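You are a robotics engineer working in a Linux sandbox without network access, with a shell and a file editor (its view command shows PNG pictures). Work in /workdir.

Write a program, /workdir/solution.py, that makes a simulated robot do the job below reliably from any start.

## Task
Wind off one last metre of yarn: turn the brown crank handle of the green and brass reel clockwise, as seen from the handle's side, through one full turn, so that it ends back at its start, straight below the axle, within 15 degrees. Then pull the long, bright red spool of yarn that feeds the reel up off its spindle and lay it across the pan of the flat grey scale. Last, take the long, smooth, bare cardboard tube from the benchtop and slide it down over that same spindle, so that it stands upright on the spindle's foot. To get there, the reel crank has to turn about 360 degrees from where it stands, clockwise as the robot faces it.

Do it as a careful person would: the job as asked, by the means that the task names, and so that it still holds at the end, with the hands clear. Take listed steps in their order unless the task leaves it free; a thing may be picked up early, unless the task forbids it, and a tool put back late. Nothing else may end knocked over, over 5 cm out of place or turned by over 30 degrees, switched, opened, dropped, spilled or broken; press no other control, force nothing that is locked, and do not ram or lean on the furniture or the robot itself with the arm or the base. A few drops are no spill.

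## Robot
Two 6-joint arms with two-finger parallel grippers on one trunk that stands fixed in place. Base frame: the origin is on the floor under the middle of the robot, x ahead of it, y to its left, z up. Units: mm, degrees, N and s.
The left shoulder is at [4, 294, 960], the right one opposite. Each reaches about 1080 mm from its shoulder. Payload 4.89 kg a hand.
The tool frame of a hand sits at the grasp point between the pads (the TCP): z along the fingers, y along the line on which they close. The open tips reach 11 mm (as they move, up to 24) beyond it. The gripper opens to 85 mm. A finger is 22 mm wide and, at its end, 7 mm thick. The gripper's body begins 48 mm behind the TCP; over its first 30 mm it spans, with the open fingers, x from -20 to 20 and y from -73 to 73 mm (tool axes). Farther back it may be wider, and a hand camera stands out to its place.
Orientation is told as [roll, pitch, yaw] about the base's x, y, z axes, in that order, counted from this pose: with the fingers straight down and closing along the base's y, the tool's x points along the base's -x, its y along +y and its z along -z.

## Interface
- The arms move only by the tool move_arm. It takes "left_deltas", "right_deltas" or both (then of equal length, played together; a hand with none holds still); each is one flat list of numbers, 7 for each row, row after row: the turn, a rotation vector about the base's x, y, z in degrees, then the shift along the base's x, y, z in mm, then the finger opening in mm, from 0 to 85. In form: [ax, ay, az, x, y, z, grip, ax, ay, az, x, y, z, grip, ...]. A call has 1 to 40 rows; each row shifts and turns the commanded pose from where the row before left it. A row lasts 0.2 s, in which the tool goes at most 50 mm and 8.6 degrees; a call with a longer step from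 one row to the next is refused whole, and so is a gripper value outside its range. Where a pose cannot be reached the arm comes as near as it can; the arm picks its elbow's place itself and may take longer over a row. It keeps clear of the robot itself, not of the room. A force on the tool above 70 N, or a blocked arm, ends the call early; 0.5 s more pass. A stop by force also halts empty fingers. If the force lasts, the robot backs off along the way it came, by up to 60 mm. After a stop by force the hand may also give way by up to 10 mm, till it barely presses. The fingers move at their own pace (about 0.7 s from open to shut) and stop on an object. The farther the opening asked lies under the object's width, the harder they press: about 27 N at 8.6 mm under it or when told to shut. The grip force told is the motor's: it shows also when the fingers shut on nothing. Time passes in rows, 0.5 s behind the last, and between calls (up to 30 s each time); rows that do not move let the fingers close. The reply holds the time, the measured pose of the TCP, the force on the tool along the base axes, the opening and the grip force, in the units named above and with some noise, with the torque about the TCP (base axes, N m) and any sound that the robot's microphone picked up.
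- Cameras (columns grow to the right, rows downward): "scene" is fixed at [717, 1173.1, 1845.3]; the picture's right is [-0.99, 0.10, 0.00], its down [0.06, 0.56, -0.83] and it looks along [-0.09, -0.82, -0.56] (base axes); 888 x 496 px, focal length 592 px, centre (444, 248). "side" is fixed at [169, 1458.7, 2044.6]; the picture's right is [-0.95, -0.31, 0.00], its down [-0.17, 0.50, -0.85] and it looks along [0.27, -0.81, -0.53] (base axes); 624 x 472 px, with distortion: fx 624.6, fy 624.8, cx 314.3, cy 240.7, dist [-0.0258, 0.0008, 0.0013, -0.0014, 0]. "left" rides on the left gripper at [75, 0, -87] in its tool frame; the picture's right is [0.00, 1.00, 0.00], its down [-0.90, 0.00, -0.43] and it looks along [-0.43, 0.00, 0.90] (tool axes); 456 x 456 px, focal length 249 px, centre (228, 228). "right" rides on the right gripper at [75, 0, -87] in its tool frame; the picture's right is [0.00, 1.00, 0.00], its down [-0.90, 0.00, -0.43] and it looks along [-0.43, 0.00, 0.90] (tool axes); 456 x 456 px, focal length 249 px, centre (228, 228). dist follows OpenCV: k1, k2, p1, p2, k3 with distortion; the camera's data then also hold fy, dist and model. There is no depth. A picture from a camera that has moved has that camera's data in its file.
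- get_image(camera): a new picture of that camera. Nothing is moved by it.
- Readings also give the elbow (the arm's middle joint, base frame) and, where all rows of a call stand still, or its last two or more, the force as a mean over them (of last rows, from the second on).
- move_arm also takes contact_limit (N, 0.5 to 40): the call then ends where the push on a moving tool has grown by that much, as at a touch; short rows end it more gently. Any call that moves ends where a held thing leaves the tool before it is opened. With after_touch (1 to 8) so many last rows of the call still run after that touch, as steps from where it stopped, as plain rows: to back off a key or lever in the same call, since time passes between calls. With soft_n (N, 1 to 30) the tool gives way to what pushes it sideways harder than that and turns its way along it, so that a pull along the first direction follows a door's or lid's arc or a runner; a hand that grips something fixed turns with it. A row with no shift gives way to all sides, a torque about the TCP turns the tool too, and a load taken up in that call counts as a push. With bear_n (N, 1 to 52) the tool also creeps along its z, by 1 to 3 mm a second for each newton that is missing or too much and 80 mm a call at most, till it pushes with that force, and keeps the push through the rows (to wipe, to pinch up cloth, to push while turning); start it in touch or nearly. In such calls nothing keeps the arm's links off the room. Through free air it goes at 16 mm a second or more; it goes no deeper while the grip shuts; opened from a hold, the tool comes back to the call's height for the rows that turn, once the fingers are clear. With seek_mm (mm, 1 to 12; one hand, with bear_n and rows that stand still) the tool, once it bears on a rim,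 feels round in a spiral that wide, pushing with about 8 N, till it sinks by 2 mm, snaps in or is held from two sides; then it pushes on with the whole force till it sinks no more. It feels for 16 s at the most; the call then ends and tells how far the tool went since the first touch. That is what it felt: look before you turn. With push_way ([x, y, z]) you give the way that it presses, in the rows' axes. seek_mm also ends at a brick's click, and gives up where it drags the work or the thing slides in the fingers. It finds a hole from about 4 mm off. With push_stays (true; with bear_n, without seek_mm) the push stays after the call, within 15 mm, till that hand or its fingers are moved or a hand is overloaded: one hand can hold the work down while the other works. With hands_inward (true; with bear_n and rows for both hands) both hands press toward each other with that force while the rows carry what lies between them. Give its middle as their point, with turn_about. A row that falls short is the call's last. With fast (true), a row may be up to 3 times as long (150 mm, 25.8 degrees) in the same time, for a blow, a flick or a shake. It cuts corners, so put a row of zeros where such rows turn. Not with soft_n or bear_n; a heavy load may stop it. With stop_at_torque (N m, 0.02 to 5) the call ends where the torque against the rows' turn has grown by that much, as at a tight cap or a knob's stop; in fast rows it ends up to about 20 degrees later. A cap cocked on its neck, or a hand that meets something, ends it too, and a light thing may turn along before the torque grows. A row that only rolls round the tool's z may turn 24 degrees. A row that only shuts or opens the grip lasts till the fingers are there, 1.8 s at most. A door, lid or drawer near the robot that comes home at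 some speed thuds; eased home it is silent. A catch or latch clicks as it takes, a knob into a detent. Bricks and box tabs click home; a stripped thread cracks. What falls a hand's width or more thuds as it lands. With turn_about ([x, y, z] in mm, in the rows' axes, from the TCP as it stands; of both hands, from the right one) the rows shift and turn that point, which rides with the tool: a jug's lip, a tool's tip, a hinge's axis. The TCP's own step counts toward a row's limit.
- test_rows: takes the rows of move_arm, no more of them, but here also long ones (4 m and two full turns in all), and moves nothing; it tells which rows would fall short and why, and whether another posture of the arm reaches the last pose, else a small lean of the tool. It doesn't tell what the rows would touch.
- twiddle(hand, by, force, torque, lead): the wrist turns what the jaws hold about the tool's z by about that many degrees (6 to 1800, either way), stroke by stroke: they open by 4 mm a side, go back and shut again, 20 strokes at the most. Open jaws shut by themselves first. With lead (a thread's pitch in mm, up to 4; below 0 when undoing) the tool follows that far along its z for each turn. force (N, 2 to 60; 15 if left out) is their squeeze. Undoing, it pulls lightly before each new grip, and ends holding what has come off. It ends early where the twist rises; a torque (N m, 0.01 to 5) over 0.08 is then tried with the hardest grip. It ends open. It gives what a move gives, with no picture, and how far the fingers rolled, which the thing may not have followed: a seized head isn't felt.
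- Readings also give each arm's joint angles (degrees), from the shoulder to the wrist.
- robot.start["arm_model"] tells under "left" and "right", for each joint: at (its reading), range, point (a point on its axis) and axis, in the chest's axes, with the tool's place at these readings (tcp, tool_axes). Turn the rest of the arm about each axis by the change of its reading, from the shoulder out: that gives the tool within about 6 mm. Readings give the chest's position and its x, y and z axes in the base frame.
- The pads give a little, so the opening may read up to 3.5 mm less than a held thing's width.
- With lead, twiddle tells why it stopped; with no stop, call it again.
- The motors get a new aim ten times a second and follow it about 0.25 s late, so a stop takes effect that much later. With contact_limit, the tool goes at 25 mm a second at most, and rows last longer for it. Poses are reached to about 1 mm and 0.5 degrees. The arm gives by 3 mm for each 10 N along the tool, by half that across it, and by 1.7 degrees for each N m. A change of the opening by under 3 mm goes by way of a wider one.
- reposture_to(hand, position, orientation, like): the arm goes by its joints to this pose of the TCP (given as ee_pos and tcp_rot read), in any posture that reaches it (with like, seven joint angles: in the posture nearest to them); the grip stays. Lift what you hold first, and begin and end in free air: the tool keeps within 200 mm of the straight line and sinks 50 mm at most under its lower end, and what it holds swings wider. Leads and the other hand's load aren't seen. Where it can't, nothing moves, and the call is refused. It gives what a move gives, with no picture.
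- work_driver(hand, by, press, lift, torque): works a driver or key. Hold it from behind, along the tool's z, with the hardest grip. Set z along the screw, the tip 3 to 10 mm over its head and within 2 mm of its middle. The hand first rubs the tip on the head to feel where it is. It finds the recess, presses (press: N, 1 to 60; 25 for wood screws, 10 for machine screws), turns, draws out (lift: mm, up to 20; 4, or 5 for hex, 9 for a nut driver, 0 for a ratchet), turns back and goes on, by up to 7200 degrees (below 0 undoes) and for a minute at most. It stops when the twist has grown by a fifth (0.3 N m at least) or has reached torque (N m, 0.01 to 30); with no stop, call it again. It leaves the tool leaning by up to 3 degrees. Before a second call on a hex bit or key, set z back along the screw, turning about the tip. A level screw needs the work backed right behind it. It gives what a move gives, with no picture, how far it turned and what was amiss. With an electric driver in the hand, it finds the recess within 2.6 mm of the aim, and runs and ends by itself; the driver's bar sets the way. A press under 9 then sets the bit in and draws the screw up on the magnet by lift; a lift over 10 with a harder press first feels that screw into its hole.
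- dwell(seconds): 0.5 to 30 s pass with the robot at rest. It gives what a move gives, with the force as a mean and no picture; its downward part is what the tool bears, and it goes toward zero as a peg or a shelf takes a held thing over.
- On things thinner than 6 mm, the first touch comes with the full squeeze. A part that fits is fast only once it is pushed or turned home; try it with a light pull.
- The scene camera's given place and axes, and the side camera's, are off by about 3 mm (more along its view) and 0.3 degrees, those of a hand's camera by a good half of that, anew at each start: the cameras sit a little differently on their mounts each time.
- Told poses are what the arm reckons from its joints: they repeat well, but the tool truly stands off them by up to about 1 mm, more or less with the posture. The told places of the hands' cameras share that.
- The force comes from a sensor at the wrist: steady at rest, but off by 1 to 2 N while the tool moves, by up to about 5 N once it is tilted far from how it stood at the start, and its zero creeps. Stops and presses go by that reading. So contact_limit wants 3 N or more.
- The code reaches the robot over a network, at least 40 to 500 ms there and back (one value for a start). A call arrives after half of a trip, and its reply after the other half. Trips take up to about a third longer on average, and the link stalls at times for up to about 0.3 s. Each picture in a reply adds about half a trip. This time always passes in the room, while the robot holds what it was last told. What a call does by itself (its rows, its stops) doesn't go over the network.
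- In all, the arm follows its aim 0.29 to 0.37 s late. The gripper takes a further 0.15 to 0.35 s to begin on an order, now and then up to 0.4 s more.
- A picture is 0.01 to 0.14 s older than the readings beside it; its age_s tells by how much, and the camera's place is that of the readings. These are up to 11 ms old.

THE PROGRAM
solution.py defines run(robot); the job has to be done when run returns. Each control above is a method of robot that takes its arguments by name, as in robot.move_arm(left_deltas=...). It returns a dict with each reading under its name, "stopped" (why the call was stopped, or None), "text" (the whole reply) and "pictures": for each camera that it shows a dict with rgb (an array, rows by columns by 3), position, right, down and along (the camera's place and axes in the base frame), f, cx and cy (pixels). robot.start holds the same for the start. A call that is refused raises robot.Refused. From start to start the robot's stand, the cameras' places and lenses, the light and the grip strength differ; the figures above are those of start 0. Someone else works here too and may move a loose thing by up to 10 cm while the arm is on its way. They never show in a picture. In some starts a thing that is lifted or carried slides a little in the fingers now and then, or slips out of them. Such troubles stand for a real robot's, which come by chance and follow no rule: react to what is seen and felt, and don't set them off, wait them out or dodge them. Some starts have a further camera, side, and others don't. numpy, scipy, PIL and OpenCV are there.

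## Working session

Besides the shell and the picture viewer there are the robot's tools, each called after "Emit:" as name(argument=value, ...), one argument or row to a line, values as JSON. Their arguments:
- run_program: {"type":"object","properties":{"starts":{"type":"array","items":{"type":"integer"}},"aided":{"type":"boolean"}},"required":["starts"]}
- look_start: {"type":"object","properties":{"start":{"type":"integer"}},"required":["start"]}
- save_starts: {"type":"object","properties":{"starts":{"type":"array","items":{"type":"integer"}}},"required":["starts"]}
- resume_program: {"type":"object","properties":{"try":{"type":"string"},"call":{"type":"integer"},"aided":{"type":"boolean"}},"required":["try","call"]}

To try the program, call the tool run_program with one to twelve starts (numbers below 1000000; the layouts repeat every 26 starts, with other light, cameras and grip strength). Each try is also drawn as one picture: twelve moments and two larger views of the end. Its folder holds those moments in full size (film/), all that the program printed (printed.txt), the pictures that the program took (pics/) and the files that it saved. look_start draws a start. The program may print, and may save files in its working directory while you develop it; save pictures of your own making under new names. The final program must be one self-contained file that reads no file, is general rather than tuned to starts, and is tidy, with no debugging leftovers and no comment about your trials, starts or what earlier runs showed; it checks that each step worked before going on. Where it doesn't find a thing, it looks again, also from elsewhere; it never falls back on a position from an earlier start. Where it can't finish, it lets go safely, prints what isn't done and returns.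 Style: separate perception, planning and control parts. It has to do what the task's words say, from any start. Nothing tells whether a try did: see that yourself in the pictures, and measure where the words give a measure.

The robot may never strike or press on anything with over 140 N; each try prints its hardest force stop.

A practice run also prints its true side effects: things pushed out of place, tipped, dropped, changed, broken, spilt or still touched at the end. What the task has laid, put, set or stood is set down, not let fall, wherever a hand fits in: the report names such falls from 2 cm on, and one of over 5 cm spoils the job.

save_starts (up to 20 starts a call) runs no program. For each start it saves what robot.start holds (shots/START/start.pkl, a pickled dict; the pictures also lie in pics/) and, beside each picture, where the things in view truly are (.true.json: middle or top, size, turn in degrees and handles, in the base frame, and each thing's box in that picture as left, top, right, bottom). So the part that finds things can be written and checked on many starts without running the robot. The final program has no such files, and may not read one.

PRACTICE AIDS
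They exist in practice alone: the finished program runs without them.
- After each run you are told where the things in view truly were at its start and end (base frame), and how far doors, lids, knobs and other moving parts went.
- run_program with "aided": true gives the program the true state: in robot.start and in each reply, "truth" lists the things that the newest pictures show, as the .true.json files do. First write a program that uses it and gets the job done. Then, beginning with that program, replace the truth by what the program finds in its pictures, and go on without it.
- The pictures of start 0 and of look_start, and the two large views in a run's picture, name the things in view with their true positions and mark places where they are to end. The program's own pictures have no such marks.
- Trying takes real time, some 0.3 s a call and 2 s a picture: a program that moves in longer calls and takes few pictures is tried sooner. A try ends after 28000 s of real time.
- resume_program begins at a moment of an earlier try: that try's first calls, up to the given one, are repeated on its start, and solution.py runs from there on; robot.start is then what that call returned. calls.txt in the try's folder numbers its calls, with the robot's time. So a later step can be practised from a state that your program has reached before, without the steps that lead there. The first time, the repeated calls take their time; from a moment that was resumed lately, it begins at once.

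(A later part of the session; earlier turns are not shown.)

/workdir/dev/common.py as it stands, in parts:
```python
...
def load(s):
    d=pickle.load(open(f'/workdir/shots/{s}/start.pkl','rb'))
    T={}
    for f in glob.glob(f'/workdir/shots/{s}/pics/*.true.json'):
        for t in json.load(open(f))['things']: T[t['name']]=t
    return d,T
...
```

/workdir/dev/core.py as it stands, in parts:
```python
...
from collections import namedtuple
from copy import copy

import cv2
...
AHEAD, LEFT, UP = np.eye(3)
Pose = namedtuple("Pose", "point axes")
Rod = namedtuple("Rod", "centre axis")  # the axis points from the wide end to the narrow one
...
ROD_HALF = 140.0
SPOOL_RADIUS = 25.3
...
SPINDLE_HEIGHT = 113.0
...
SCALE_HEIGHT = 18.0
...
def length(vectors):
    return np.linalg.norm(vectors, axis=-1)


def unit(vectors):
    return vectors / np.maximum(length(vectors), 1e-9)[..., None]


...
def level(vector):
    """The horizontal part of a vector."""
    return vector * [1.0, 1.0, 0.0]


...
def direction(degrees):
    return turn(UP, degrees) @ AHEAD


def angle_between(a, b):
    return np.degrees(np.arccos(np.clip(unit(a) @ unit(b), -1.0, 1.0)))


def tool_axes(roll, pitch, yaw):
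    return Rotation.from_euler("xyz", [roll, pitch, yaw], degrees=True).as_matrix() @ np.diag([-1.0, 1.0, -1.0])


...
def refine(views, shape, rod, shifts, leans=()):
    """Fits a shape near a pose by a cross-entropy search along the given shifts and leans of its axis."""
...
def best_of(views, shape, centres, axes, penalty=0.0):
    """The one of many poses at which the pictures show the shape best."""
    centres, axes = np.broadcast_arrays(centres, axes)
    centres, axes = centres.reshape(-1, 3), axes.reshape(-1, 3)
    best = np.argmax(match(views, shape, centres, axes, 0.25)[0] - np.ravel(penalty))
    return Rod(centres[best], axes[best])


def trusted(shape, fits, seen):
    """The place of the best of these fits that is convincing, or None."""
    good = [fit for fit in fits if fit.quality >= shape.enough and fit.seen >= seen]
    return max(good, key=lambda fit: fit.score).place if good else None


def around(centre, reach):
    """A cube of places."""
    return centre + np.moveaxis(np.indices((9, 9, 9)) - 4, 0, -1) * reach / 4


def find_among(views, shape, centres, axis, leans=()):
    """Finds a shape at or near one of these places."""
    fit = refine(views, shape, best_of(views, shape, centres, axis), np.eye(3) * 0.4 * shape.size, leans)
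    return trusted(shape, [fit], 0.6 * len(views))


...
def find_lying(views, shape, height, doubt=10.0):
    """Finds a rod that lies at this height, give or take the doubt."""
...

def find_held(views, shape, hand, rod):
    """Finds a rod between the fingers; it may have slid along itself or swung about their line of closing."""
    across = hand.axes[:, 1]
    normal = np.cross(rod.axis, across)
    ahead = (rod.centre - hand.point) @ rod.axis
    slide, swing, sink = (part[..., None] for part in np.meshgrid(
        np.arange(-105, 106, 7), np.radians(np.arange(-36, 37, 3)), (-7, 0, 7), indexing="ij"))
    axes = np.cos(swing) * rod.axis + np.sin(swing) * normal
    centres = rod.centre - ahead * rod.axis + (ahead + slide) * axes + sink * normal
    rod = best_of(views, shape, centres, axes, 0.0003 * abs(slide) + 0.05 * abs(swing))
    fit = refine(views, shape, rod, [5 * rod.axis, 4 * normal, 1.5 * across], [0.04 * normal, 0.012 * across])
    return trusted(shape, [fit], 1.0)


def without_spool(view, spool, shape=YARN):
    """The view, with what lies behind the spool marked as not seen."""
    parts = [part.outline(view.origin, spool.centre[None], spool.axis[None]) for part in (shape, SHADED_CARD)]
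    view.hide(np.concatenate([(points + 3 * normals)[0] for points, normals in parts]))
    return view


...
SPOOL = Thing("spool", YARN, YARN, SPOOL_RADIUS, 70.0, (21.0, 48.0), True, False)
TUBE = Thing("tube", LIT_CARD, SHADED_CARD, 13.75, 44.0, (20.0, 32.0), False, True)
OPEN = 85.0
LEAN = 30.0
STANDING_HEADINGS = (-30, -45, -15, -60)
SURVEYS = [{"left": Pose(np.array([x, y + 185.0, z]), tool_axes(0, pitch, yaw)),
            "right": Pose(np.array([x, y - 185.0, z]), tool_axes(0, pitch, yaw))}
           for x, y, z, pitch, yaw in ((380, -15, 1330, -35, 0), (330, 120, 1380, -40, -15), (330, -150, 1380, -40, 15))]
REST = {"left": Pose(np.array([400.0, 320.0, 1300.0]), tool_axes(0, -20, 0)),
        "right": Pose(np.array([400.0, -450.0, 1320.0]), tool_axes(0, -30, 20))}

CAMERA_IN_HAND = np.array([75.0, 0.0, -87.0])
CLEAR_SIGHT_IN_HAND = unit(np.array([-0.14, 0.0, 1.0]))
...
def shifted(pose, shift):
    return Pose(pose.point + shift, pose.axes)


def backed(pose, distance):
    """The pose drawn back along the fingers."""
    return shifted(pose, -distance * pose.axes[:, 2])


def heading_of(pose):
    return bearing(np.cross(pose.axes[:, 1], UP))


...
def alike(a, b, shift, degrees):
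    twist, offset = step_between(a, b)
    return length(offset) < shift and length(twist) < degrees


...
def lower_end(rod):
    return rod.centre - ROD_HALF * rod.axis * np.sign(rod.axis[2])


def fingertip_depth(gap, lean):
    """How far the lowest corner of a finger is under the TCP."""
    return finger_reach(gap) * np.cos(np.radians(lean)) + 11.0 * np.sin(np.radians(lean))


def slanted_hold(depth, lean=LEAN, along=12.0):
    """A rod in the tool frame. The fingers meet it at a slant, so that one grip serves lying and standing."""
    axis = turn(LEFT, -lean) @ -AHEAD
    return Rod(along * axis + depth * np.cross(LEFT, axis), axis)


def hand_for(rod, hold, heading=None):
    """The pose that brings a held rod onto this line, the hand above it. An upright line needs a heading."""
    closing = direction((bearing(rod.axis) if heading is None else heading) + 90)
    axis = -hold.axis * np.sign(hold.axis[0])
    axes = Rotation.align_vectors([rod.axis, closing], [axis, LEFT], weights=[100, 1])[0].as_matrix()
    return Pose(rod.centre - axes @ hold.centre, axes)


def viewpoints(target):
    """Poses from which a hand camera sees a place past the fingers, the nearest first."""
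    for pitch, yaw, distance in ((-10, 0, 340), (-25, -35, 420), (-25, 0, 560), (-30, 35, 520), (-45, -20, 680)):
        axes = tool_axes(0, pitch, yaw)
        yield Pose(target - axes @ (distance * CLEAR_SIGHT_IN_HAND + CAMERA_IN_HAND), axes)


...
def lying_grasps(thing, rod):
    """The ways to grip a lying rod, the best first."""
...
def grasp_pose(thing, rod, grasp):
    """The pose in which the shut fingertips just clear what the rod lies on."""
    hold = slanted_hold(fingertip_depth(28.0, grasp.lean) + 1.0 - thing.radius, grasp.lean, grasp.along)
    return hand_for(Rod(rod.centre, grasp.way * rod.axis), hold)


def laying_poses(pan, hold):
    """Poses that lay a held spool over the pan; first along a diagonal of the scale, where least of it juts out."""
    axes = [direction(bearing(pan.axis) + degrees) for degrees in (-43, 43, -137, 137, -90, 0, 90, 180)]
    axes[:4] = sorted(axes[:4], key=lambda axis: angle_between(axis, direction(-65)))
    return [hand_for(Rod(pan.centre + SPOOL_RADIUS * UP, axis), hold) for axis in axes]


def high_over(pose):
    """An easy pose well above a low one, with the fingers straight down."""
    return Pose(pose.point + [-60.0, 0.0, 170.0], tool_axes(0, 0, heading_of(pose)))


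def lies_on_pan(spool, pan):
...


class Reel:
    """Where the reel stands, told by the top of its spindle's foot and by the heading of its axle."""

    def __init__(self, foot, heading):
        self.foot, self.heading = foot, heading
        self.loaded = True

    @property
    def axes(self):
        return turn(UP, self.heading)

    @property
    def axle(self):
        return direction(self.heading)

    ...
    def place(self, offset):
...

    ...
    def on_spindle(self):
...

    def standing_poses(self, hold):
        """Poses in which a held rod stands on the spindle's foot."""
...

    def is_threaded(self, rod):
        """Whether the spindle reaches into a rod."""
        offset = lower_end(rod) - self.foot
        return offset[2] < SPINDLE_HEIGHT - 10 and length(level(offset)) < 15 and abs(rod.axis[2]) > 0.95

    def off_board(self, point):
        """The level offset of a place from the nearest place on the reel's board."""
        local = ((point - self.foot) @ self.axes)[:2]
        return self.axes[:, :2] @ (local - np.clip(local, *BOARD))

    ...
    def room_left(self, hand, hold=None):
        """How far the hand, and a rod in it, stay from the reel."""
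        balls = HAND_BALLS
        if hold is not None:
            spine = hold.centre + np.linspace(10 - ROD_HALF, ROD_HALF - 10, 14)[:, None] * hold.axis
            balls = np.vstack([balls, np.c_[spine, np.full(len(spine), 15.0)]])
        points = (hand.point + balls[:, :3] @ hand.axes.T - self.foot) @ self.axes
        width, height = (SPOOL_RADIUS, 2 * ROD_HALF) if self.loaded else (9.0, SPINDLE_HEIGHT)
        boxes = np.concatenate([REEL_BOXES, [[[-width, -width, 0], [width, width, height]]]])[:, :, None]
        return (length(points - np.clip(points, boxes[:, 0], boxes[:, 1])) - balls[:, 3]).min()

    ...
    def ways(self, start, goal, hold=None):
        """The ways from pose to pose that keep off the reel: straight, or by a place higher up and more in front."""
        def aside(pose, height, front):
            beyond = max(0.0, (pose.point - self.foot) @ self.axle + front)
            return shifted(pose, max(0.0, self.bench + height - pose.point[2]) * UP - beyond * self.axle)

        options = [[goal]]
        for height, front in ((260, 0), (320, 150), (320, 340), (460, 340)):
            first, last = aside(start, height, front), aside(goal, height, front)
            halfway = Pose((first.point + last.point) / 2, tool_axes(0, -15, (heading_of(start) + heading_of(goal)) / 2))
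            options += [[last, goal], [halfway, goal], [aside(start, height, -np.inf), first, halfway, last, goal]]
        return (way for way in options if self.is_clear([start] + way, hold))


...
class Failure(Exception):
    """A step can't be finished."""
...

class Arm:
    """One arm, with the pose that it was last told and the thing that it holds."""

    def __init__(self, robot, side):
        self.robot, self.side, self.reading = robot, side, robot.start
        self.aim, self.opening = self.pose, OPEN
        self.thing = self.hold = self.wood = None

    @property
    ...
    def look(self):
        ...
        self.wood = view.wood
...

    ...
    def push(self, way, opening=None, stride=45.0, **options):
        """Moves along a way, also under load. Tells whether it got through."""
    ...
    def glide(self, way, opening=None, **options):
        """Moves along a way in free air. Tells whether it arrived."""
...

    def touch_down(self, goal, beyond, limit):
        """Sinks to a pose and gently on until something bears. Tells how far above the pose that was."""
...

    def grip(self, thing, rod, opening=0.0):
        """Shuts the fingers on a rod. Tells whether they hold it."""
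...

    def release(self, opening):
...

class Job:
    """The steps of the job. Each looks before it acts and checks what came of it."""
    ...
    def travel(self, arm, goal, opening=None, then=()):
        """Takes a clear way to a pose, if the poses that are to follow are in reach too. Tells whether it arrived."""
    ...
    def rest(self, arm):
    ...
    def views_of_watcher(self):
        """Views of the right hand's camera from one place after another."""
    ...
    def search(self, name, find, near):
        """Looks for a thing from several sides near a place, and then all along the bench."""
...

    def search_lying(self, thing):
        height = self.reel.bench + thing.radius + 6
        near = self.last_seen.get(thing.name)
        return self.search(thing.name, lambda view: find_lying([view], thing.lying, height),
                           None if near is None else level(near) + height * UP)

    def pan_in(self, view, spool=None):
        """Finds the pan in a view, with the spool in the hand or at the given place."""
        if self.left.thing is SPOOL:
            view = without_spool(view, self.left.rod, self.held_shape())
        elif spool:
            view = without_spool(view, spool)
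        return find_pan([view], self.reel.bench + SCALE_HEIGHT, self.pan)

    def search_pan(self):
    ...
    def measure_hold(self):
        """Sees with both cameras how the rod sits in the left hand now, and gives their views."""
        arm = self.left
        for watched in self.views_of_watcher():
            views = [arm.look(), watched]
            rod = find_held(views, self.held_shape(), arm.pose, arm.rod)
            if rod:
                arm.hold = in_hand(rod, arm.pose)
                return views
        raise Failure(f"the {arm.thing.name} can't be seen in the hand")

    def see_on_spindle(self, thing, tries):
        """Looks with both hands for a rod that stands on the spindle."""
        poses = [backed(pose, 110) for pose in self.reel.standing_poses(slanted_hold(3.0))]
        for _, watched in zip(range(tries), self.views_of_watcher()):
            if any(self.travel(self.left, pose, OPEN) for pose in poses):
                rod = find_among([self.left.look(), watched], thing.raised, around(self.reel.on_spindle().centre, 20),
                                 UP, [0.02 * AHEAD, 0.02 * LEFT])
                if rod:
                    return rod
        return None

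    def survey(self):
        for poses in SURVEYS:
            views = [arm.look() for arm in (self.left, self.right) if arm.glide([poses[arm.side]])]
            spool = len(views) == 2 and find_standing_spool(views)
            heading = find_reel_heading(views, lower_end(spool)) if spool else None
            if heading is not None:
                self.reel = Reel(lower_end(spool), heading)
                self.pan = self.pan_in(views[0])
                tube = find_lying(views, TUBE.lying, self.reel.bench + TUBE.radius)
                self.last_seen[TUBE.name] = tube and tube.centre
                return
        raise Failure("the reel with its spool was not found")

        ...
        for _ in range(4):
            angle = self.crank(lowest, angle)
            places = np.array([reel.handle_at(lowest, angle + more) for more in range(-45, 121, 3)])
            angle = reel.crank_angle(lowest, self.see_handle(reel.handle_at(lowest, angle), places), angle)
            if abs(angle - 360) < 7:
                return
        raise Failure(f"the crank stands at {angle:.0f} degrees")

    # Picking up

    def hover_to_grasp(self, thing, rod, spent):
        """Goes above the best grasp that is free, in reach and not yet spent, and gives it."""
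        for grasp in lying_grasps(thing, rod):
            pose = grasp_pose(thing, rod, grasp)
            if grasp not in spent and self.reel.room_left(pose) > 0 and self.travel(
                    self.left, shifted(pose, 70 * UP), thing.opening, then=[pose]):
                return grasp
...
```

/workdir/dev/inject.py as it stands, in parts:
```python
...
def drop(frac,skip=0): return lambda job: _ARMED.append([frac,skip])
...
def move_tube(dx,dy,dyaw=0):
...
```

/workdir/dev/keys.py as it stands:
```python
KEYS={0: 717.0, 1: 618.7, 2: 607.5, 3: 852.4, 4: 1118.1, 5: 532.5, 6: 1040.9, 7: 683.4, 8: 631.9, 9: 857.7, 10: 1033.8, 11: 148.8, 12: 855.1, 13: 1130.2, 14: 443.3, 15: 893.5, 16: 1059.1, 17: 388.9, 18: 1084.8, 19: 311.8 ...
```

```bash
cd /workdir/dev; python3 - <<'E'
s=open('perc.py').read()
old=s[s.index('def find_held('):s.index('def without_spool(')]
new='''def find_held(views, shape, hand, rod):
    """Finds a rod between the fingers; it may have slid along itself, swung, or sunk toward the fingertips."""
    across = hand.axes[:, 1]
    normal = unit(hand.axes[:, 2] - (hand.axes[:, 2] @ rod.axis) * rod.axis)
    ahead = (rod.centre - hand.point) @ rod.axis
    slide, swing, sink = (part[..., None] for part in np.meshgrid(
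        np.arange(-105, 106, 7), np.radians(np.arange(-36, 37, 3)), np.arange(-14, 36, 7), indexing="ij"))
    axes = np.cos(swing) * rod.axis + np.sin(swing) * normal
    centres = rod.centre - ahead * rod.axis + (ahead + slide) * axes + sink * normal
    rod = best_of(views, shape, centres, axes, 0.0003 * abs(slide) + 0.05 * abs(swing) + 0.0005 * abs(sink))
    fit = refine(views, shape, rod, [5 * rod.axis, 4 * normal, 1.5 * across], [0.04 * normal, 0.012 * across])
    return trusted(shape, [fit], 1.0)


'''
s=s.replace(old,new)
open('perc.py','w').write(s)

s=open('plan.py').read()
s=s.replace('''STANDING_HEADINGS = (-30, -45, -15, -60)
SURVEYS = [{"left": Pose(np.array([x, y + 185.0, z]), tool_axes(0, pitch, yaw)),
            "right": Pose(np.array([x, y - 185.0, z]), tool_axes(0, pitch, yaw))}
           for x, y, z, pitch, yaw in ((380, -15, 1330, -35, 0), (330, 120, 1380, -40, -15), (330, -150, 1380, -40, 15))]
''','''STANDING_HEADINGS = (-30, -45, -15, -60)
THREADING_NUDGES = 4.0 * np.array([0 * UP, 0 * UP, AHEAD, -AHEAD, LEFT, -LEFT, 0 * UP, 0 * UP])
SURVEYS = [{"left": Pose(np.array([x, y + 185.0, z]), tool_axes(0, pitch, yaw)),
            "right": Pose(np.array([x, y - 185.0, z]), tool_axes(0, pitch, yaw))}
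           for x, y, z, pitch, yaw in ((380, -15, 1330, -35, 0),
                                       (330, 120, 1380, -40, -15),
                                       (330, -150, 1380, -40, 15))]
''')
s=s.replace('''def fingertip_depth(gap, lean):''','''def corrected(rod, sighting):
    """The rod moved onto the line of a second sighting of it, or None if that shows it elsewhere or not at all."""
    if sighting is None:
        return None
    axis = sighting.axis * np.sign(sighting.axis @ rod.axis)
    along = (sighting.centre - rod.centre) @ axis
    centre = sighting.centre - along * axis
    unmoved = abs(along) < 30 and length(centre - rod.centre) < 15 and angle_between(axis, rod.axis) < 8
    return Rod(centre, axis) if unmoved else None


def fingertip_depth(gap, lean):''')
s=s.replace('''    """Where the reel stands, told by the top of its spindle's foot and by the heading of its axle."""

    def __init__(self, foot, heading):
        self.foot, self.heading = foot, heading
        self.loaded = True
''','''    """The reel, told by the top of its spindle's foot, the heading of its axle and the thing on the spindle."""

    def __init__(self, foot, heading, load):
        self.foot, self.heading, self.load = foot, heading, load
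''')
s=s.replace('''    def is_threaded(self, rod):
        """Whether the spindle reaches into a rod."""
        offset = lower_end(rod) - self.foot
        return offset[2] < SPINDLE_HEIGHT - 10 and length(level(offset)) < 15 and abs(rod.axis[2]) > 0.95
''','''    def over_foot(self, rod):
        """How high a rod's lower end is over the spindle's foot."""
        return lower_end(rod)[2] - self.foot[2]

    def is_threaded(self, rod):
        """Whether the spindle reaches into a rod."""
        centred = length(level(lower_end(rod) - self.foot)) < 15 and abs(rod.axis[2]) > 0.95
        return centred and self.over_foot(rod) < SPINDLE_HEIGHT - 10

    def is_seated(self, rod):
        return self.is_threaded(rod) and self.over_foot(rod) < 9
''')
s=s.replace('''(SPOOL_RADIUS, 2 * ROD_HALF) if self.loaded else''','''(self.load.radius, 2 * ROD_HALF) if self.load else''')
s=s.replace('''            halfway = Pose((first.point + last.point) / 2, tool_axes(0, -15, (heading_of(start) + heading_of(goal)) / 2))
''','''            halfway = Pose((first.point + last.point) / 2, tool_axes(0, -15, heading))
''').replace('''        options = [[goal]]
''','''        options, heading = [[goal]], (heading_of(start) + heading_of(goal)) / 2
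''')
s=s.replace('''    def off_board(self, point):''','''    def pose_over_bench(self, hold):
        """A pose that holds a rod level over the bench in front of the reel."""
        return hand_for(Rod(self.place([-265.0, -110.0, 100.0]), direction(self.heading - 90)), hold)

    def off_board(self, point):''')
open('plan.py','w').write(s)

s=open('ctrl.py').read()
s=s.replace('''class Arm:''','''class Unseen(Exception):
    """The held thing can't be made out in the hand."""


class Arm:''',1)
old=s[s.index('    def search_lying('):s.index('    def pan_in(')]
s=s.replace(old,'''    def search_lying(self, thing):
        lowest = self.reel.bench + thing.radius
        near = self.last_seen.get(thing.name)
        rod = self.search(thing.name, lambda view: find_lying([view], thing.lying, lowest + 6),
                          None if near is None else level(near) + lowest * UP)
        self.last_seen[thing.name] = rod.centre
        return Rod(level(rod.centre) + max(rod.centre[2], lowest) * UP, rod.axis)

''')
s=s.replace('''        raise Failure(f"the {arm.thing.name} can't be seen in the hand")
''','''        raise Unseen
''')
old=s[s.index('    def see_on_spindle('):s.index('    def survey(')]
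s=s.replace(old,'''    def see_on_spindle(self, thing):
        """Looks with both hands for a rod that stands on the spindle. The left hand ends up facing it."""
        poses = [backed(pose, 110) for pose in self.reel.standing_poses(slanted_hold(3.0))]
        places = around(self.reel.on_spindle().centre, 20)
        for watched in self.views_of_watcher():
            if any(self.travel(self.left, pose, OPEN) for pose in poses):
                rod = find_among([self.left.look(), watched], thing.raised, places, UP, [0.02 * AHEAD, 0.02 * LEFT])
                if rod:
                    return rod
        return None

''')
s=s.replace('Reel(lower_end(spool), heading)','Reel(lower_end(spool), heading, SPOOL)')
s=s[:s.index('    # Picking up')]+'''    # Taking and letting go

    def hover_to_grasp(self, thing, rod, spent):
        """Goes above the best grasp that is free, in reach and not yet spent, and gives it."""
        for grasp in lying_grasps(thing, rod):
            pose = grasp_pose(thing, rod, grasp)
            if grasp not in spent and self.reel.room_left(pose) > 0 and self.travel(
                    self.left, shifted(pose, 70 * UP), thing.opening, then=[pose]):
                return grasp
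        raise Failure(f"the {thing.name} lies where the hand can't grip it")

    def roll_off_board(self, rod):
        """With a fingertip that has landed on the board's edge, draws a rod that lies against it into the open."""
        across = np.cross(UP, rod.axis)
        away = across * np.sign(across @ self.reel.off_board(rod.centre))
        above = shifted(self.left.aim, 1.5 * UP)
        self.left.push([above, shifted(above, 35 * away)], stride=3.0, contact_limit=10)

    def grip_lying(self, thing, rod, grasp):
        """Feels down to what the rod lies on and grips it there. Tells whether the grasp is worth another try."""
        arm, pose = self.left, grasp_pose(thing, rod, grasp)
        slack = fingertip_depth(28.0, grasp.lean) + 1.0 - fingertip_depth(thing.opening, grasp.lean)
        arm.glide([shifted(pose, 45 * UP)])
        height = arm.touch_down(shifted(pose, -slack * UP), 15.0, 4)
        if height < 13:
            arm.push([shifted(arm.aim, slack * UP)])
            if not arm.grip(thing, Rod(rod.centre + height * UP, rod.axis)):
                arm.release(thing.opening)
            return True
        beside_board = 0 < length(self.reel.off_board(rod.centre)) < 45
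        if beside_board:
            self.roll_off_board(rod)
        return beside_board

    def pick_up(self, thing):
        """Finds a rod wherever it lies and lifts it. It looks once more from close by just before it grips."""
        arm, before, spent = self.left, None, []
        for _ in range(8):
            rod = self.search_lying(thing)
            grasp = self.hover_to_grasp(thing, rod, spent)
            close = find_lying([arm.look()], thing.lying, rod.centre[2], doubt=0.5)
            confirmed, before = corrected(rod, close) or corrected(rod, before), rod
            if confirmed:
                if not self.grip_lying(thing, confirmed, grasp):
                    spent.append(grasp)
                arm.glide([shifted(arm.aim, 110 * UP)], stride=25.0)
                if arm.thing:
                    return
        raise Failure(f"the {thing.name} could not be gripped")

    def grip_standing(self, thing, opening):
        """Grips a rod that stands on the spindle. Tells whether the hand holds it."""
        arm, reel = self.left, self.reel
        rod = self.see_on_spindle(thing)
        if rod is None:
            reel.load = None
            return False
        rod = Rod(rod.centre, UP)
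        pose = hand_for(rod, slanted_hold(3.0), heading_of(arm.pose))
        if not (arm.glide([backed(pose, 60)]) and arm.push([pose], stride=10.0, contact_limit=10)
                and arm.grip(thing, rod, opening)):
            self.draw_back()
        return arm.thing is not None

    def draw_back(self):
        """Opens the left hand and takes it away from whatever is between the fingers."""
        arm = self.left
        arm.release(60.0)
        from_the_side = arm.pose.axes[2, 2] > -0.7
        arm.glide([backed(arm.aim, 110) if from_the_side else shifted(arm.aim, 70 * UP)], stride=25.0)

    def let_go(self):
        """Leaves the held rod, and notes where it is to be looked for."""
        arm, reel = self.left, self.reel
        self.last_seen[arm.thing.name] = arm.rod.centre
        if reel.load is None and length(level(arm.rod.centre - reel.foot)) < 60:
            reel.load = arm.thing
        self.draw_back()

    def put_down(self):
        """Sets the held rod down by feel: where it is if it is level or on the spindle, else in front of the reel."""
        arm, reel = self.left, self.reel
        threaded = reel.is_threaded(arm.rod)
        with suppress(Slipped):
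            if not threaded and abs(arm.rod.axis[2]) > 0.3:
                self.rest(self.right)
                self.travel(arm, reel.pose_over_bench(arm.hold))
            on_bench = shifted(arm.aim, (reel.bench - lower_end(arm.rod)[2]) * UP)
            arm.touch_down(on_bench, 20.0, 15 if threaded else 5)
        self.let_go()

    def persist(self, attempt, complaint):
        """Repeats an attempt until it tells of success; a slip or a doubtful hold is cleared up in between."""
        for _ in range(7):
            try:
                if attempt():
                    return
            except Slipped:
                self.let_go()
            except Unseen:
                self.put_down()
        raise Failure(complaint)

    # The spool

    def pull_spool(self):
        """Draws the spool off the spindle; the grip is light at first, since a hard one pinches it on."""
        arm, reel = self.left, self.reel
        if not self.grip_standing(SPOOL, 35.0):
            return
        gripped = arm.aim
        if (arm.push([shifted(gripped, 60 * UP)], stride=8.0)
                and arm.push([shifted(gripped, (SPINDLE_HEIGHT + 40) * UP)], 29.0, stride=15.0)):
            for _ in range(3):
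                self.measure_hold()
                clearance = reel.over_foot(arm.rod) - SPINDLE_HEIGHT
                if clearance > 20:
                    reel.load = None
                    arm.push([arm.aim], 0.0)
                    return
                arm.push([shifted(arm.aim, (40 - clearance) * UP)], stride=10.0)
        self.put_down()

    def hover_over_pan(self, misses):
        """Goes above the best pose for laying that is in reach and hasn't missed twice; gives it with its number."""
        arm = self.left
        for number, pose in enumerate(laying_poses(self.pan, arm.hold)):
            hover = shifted(pose, 60 * UP)
            first = hover if alike(arm.pose, hover, 150.0, 30.0) else high_over(pose)
            if misses.count(number) < 2 and self.travel(arm, first, then=[hover, pose]) and self.travel(arm, hover):
                return number, pose
        raise Failure("the scale is out of reach")

    def lay_spool(self):
        """Carries the spool to the scale, looks how both are now, and sets it down."""
        arm, misses = self.left, []
        for _ in range(8):
            _, planned = self.hover_over_pan(misses)
            own, watched = self.measure_hold()
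            self.pan = self.pan_in(own) or self.pan_in(watched) or self.search_pan()
            number, pose = self.hover_over_pan(misses)
            if not alike(pose, planned, 25.0, 10.0):
                continue
            if -11 < arm.touch_down(pose, 13.0, 4) < 9:
                self.let_go()
                return
            misses.append(number)
            arm.glide([shifted(arm.aim, 50 * UP)])
        raise Failure("the spool could not be set down on the pan")

    def spool_is_on_pan(self):
        height = self.reel.bench + SCALE_HEIGHT + SPOOL_RADIUS
        for pose in list(viewpoints(self.pan.centre))[:3]:
            view = self.travel(self.left, pose, OPEN) and self.left.look()
            spool = view and find_lying([view], SPOOL.lying, height)
            pan = spool and self.pan_in(view, spool)
            if pan:
                self.pan, self.last_seen[SPOOL.name] = pan, spool.centre
                return lies_on_pan(spool, pan)
        return False

    def bring_spool(self):
        """One attempt to get the spool from where it is onto the pan."""
        if self.reel.load is SPOOL:
            self.pull_spool()
        else:
            self.pick_up(SPOOL)
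        if self.left.thing is None:
            return False
        self.lay_spool()
        return self.spool_is_on_pan()

    def weigh_spool(self):
        self.pan = self.pan or self.search_pan()
        spool = self.see_on_spindle(SPOOL)
        if spool is None:
            raise Failure("the spool was not found on the spindle")
        self.reel.foot = spool.centre - ROD_HALF * UP
        self.persist(self.bring_spool, "the spool does not lie on the pan")

    def recheck_spool(self):
        if not self.spool_is_on_pan():
            self.persist(self.bring_spool, "the spool does not lie on the pan")

    # The tube

    def hover_over_spindle(self, offset):
        """Brings the held rod upright to this offset from the spindle's tip."""
        for pose in self.reel.standing_poses(self.left.hold):
            if self.travel(self.left, shifted(pose, SPINDLE_HEIGHT * UP + offset), then=[pose]):
                return
        raise Failure("the spindle is out of reach")

    def slide_tube_on(self):
        """Lowers the tube over the spindle, and lets go once both cameras show it down on the foot."""
        arm, reel = self.left, self.reel
        for nudge in THREADING_NUDGES:
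            if not reel.is_threaded(arm.rod):
                self.hover_over_spindle(55 * UP)
                self.measure_hold()
                self.hover_over_spindle(25 * UP + nudge)
            seat = shifted(hand_for(reel.on_spindle(), arm.hold, heading_of(arm.pose)), nudge)
            arm.push([Pose(level(seat.point) + arm.aim.point * UP, seat.axes)], stride=3.0)
            arm.touch_down(seat, 15.0, 6)
            self.measure_hold()
            if reel.is_seated(arm.rod):
                self.let_go()
                return
            lift = 10.0 if reel.is_threaded(arm.rod) else max(10.0, SPINDLE_HEIGHT + 40 - reel.over_foot(arm.rod))
            arm.glide([shifted(arm.aim, lift * UP)], stride=12.0)
        raise Failure("the tube does not go down over the spindle")

    def bring_tube(self):
        """One attempt to get the tube from where it is down onto the spindle's foot."""
        if self.reel.load is TUBE:
            self.grip_standing(TUBE, 0.0)
        else:
            self.pick_up(TUBE)
        if self.left.thing is None:
            return False
        self.slide_tube_on()
        tube = self.see_on_spindle(TUBE)
        return tube is not None and self.reel.is_seated(tube)

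    def mount_tube(self):
        self.persist(self.bring_tube, "the tube does not stand on the spindle's foot")

    # The end

    def clear_hands(self):
        if self.left.thing:
            self.put_down()
        if self.reel:
            self.rest(self.right)
            self.rest(self.left)


def run(robot):
    job = Job(robot)
    steps = [("find the reel", job.survey),
             ("turn the crank through a full turn", job.turn_crank),
             ("lay the spool across the scale's pan", job.weigh_spool),
             ("stand the tube on the spindle", job.mount_tube),
             ("check that the spool still lies on the pan", job.recheck_spool)]
    for number, (_, step) in enumerate(steps):
        try:
            step()
        except (Failure, robot.Refused) as reason:
            print(f"Stopped, because {reason}. Not done: {'; '.join(name for name, _ in steps[number:])}.")
            break
    job.clear_hands()
'''
open('ctrl.py','w').write(s)
s=open('perc.py').read()
s=s.replace('from copy import copy\n','from contextlib import suppress\nfrom copy import copy\n')
open('perc.py','w').write(s)
E
cat > scen.py <<'E'
SCEN={
 0:[('post','grip_standing',1,drop(.8,1)),('pre','slide_tube_on',1,lambda j:None),('post','hover_over_spindle',2,drop(.5))],
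 2:[('post','measure_hold',2,drop(.5,0)),('pre','slide_tube_on',1,drop(.6))],
 3:[('pre','hover_to_grasp',1,move_tube(-70,65,25))],
 4:[('pre','pick_up',1,move_tube(31,-60,0)),('post','measure_hold',2,slide(15,8,-8)),('post','measure_hold',3,slide(-10,6,5))],
}
E
./build.sh footer.py keys.py inject.py scen.py; awk 'length>120' core.py
```

```text
ok
```

Emit:
run_program(
  starts=[0,2,3,4],
  aided=true,
)

```text
start 0: the program ran to its end; ended at 127 s after 93 calls; force stops 0; side effects: empty tube was dropped, not set down; empty paper tube was let fall 8 cm into its place; picture: runs/014_start0/film.png
truly, at the start (base frame, mm): reel crank middle [827.0, -370.0, 1079.0], turned to 0.0 degrees (shut 0.0, open 360.0); threaded madder yarn cop middle [850.0, -40.0, 1018.0], turned -90.0 degrees; yarn scale pan top [808.0, 351.0, 868.0], turned -86.0 degrees; empty paper tube middle [650.0, -90.0, 864.0], turned 90.0 degrees; wrap reel middle [850.0, -255.0, 1045.0], turned -90.0 degrees
truly, at the end (base frame, mm): reel crank middle [827.0, -370.0, 1079.0], turned to 0.0 degrees (shut 0.0, open 360.0); threaded madder yarn cop middle [810.0, 351.0, 893.0], turned -131.0 degrees; yarn scale pan top [808.0, 351.0, 868.0], turned -86.0 degrees; empty paper tube middle [848.0, -39.0, 1018.0], turned -41.0 degrees; wrap reel middle [850.0, -255.0, 1045.0], turned -90.0 degrees
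truly, parts that move: reel crank turns from 0 (shut) to 360 (open) degrees: 0 at the start, 0 to 0 on the way, 0 at the end; stapler arm turns from 0 (shut) to 9 (open) degrees: -0 at the start, -0 to -0 on the way, -0 at the end; lint roller drum turns from 0 (shut) to 360 (open) degrees: -0 at the start, -0 to -0 on the way, -0 at the end; yarn scale tare button slides from 0 (shut) to 2 (open) mm: -0 at the start, -0 to -0 on the way, -0 at the end; left bench drawer slides from 0 (shut) to 330 (open) mm: 0 at the start, 0 to 0 on the way, 0 at the end

start 2: the program ran to its end; ended at 122 s after 91 calls; force stops 0; side effects: empty tube was dropped, not set down; empty paper tube was let fall 28 cm into its place; picture: runs/014_start2/film.png
truly, at the start (base frame, mm): reel crank middle [727.0, -270.0, 1079.0], turned to 0.0 degrees (shut 0.0, open 360.0); threaded madder yarn cop middle [750.0, 60.0, 1018.0], turned -90.0 degrees; yarn scale pan top [708.0, 451.0, 868.0], turned -86.0 degrees; empty paper tube middle [550.0, 10.0, 864.0], turned 90.0 degrees; wrap reel middle [750.0, -155.0, 1045.0], turned -90.0 degrees
truly, at the end (base frame, mm): reel crank middle [727.0, -270.0, 1079.0], turned to -0.6 degrees (shut 0.0, open 360.0); threaded madder yarn cop middle [710.0, 451.0, 893.0], turned -129.0 degrees; yarn scale pan top [708.0, 451.0, 868.0], turned -86.0 degrees; empty paper tube middle [732.0, 9.0, 886.0], turned 29.0 degrees; wrap reel middle [750.0, -155.0, 1045.0], turned -90.0 degrees; metre pointer middle [622.0, -345.0, 1013.0], turned to -0.0 degrees (shut 0.0, open 360.0)
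truly, parts that move: reel crank turns from 0 (shut) to 360 (open) degrees: 0 at the start, -0.6 to 0 on the way, -0.6 at the end; metre pointer turns from 0 (shut) to 360 (open) degrees: 0 at the start, 0 to 0 on the way, -0 at the end; stapler arm turns from 0 (shut) to 9 (open) degrees: -0 at the start, -0 to -0 on the way, -0 at the end; lint roller drum turns from 0 (shut) to 360 (open) degrees: -0 at the start, -0 to -0 on the way, -0 at the end; yarn scale tare button slides from 0 (shut) to 2 (open) mm: -0 at the start, -0 to -0 on the way, -0 at the end; left bench drawer slides from 0 (shut) to 330 (open) mm: 0 at the start, 0 to 0 on the way, 0 at the end
Stopped, because the tube lies where the hand can't grip it. Not done: stand the tube on the spindle; check that the spool still lies on the pan.

start 3: the program ran to its end; ended at 138 s after 100 calls; force stops 0; side effects: none; picture: runs/014_start3/film.png
truly, at the start (base frame, mm): reel crank middle [777.0, -320.0, 1079.0], turned to 0.0 degrees (shut 0.0, open 360.0); threaded madder yarn cop middle [800.0, 10.0, 1018.0], turned -90.0 degrees; yarn scale pan top [758.0, 401.0, 868.0], turned -86.0 degrees; empty paper tube middle [600.0, -40.0, 864.0], turned 90.0 degrees; wrap reel middle [800.0, -205.0, 1045.0], turned -90.0 degrees
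truly, at the end (base frame, mm): reel crank middle [777.0, -320.0, 1079.0], turned to 0.0 degrees (shut 0.0, open 360.0); threaded madder yarn cop middle [755.0, 400.0, 893.0], turned -129.0 degrees; yarn scale pan top [758.0, 401.0, 868.0], turned -86.0 degrees; empty paper tube middle [799.0, 10.0, 1018.0], turned -28.0 degrees; wrap reel middle [800.0, -205.0, 1045.0], turned -90.0 degrees
truly, parts that move: reel crank turns from 0 (shut) to 360 (open) degrees: 0 at the start, 0 to 0 on the way, 0 at the end; metre pointer turns from 0 (shut) to 360 (open) degrees: 0 at the start, 0 to 0 on the way, 0 at the end; stapler arm turns from 0 (shut) to 9 (open) degrees: -0 at the start, -0 to -0 on the way, -0 at the end; lint roller drum turns from 0 (shut) to 360 (open) degrees: -0 at the start, -0 to -0 on the way, -0 at the end; yarn scale tare button slides from 0 (shut) to 2 (open) mm: -0 at the start, -0 to -0 on the way, -0 at the end; left bench drawer slides from 0 (shut) to 330 (open) mm: 0 at the start, 0 to 0 on the way, 0 at the end

start 4: the program ran to its end; ended at 233 s after 155 calls; force stops 0; side effects: lint roller was pushed out of place; picture: runs/014_start4/film.png
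truly, at the start (base frame, mm): reel crank middle [727.0, -370.0, 1079.0], turned to 0.0 degrees (shut 0.0, open 360.0); threaded madder yarn cop middle [750.0, -40.0, 1018.0], turned -90.0 degrees; yarn scale pan top [708.0, 351.0, 868.0], turned -86.0 degrees; empty paper tube middle [550.0, -90.0, 864.0], turned 90.0 degrees; wrap reel middle [750.0, -255.0, 1045.0], turned -90.0 degrees
truly, at the end (base frame, mm): reel crank middle [727.0, -370.0, 1079.0], turned to 0.0 degrees (shut 0.0, open 360.0); threaded madder yarn cop middle [698.0, 357.0, 893.0], turned -130.0 degrees; yarn scale pan top [708.0, 351.0, 868.0], turned -86.0 degrees; empty paper tube middle [749.0, -38.0, 1018.0], turned -5.0 degrees; wrap reel middle [750.0, -255.0, 1045.0], turned -90.0 degrees; metre pointer middle [621.0, -445.0, 1013.0], turned to 0.0 degrees (shut 0.0, open 360.0)
truly, parts that move: reel crank turns from 0 (shut) to 360 (open) degrees: 0 at the start, 0 to 0 on the way, 0 at the end; metre pointer turns from 0 (shut) to 360 (open) degrees: 0 at the start, 0 to 0 on the way, 0 at the end; stapler arm turns from 0 (shut) to 9 (open) degrees: -0 at the start, -0 to -0 on the way, -0 at the end; lint roller drum turns from 0 (shut) to 360 (open) degrees: -0 at the start, -0 to 296.3 on the way, 296.3 at the end; yarn scale tare button slides from 0 (shut) to 2 (open) mm: -0 at the start, -0 to -0 on the way, -0 at the end; left bench drawer slides from 0 (shut) to 330 (open) mm: 0 at the start, 0 to 0 on the way, 0 at the end
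```

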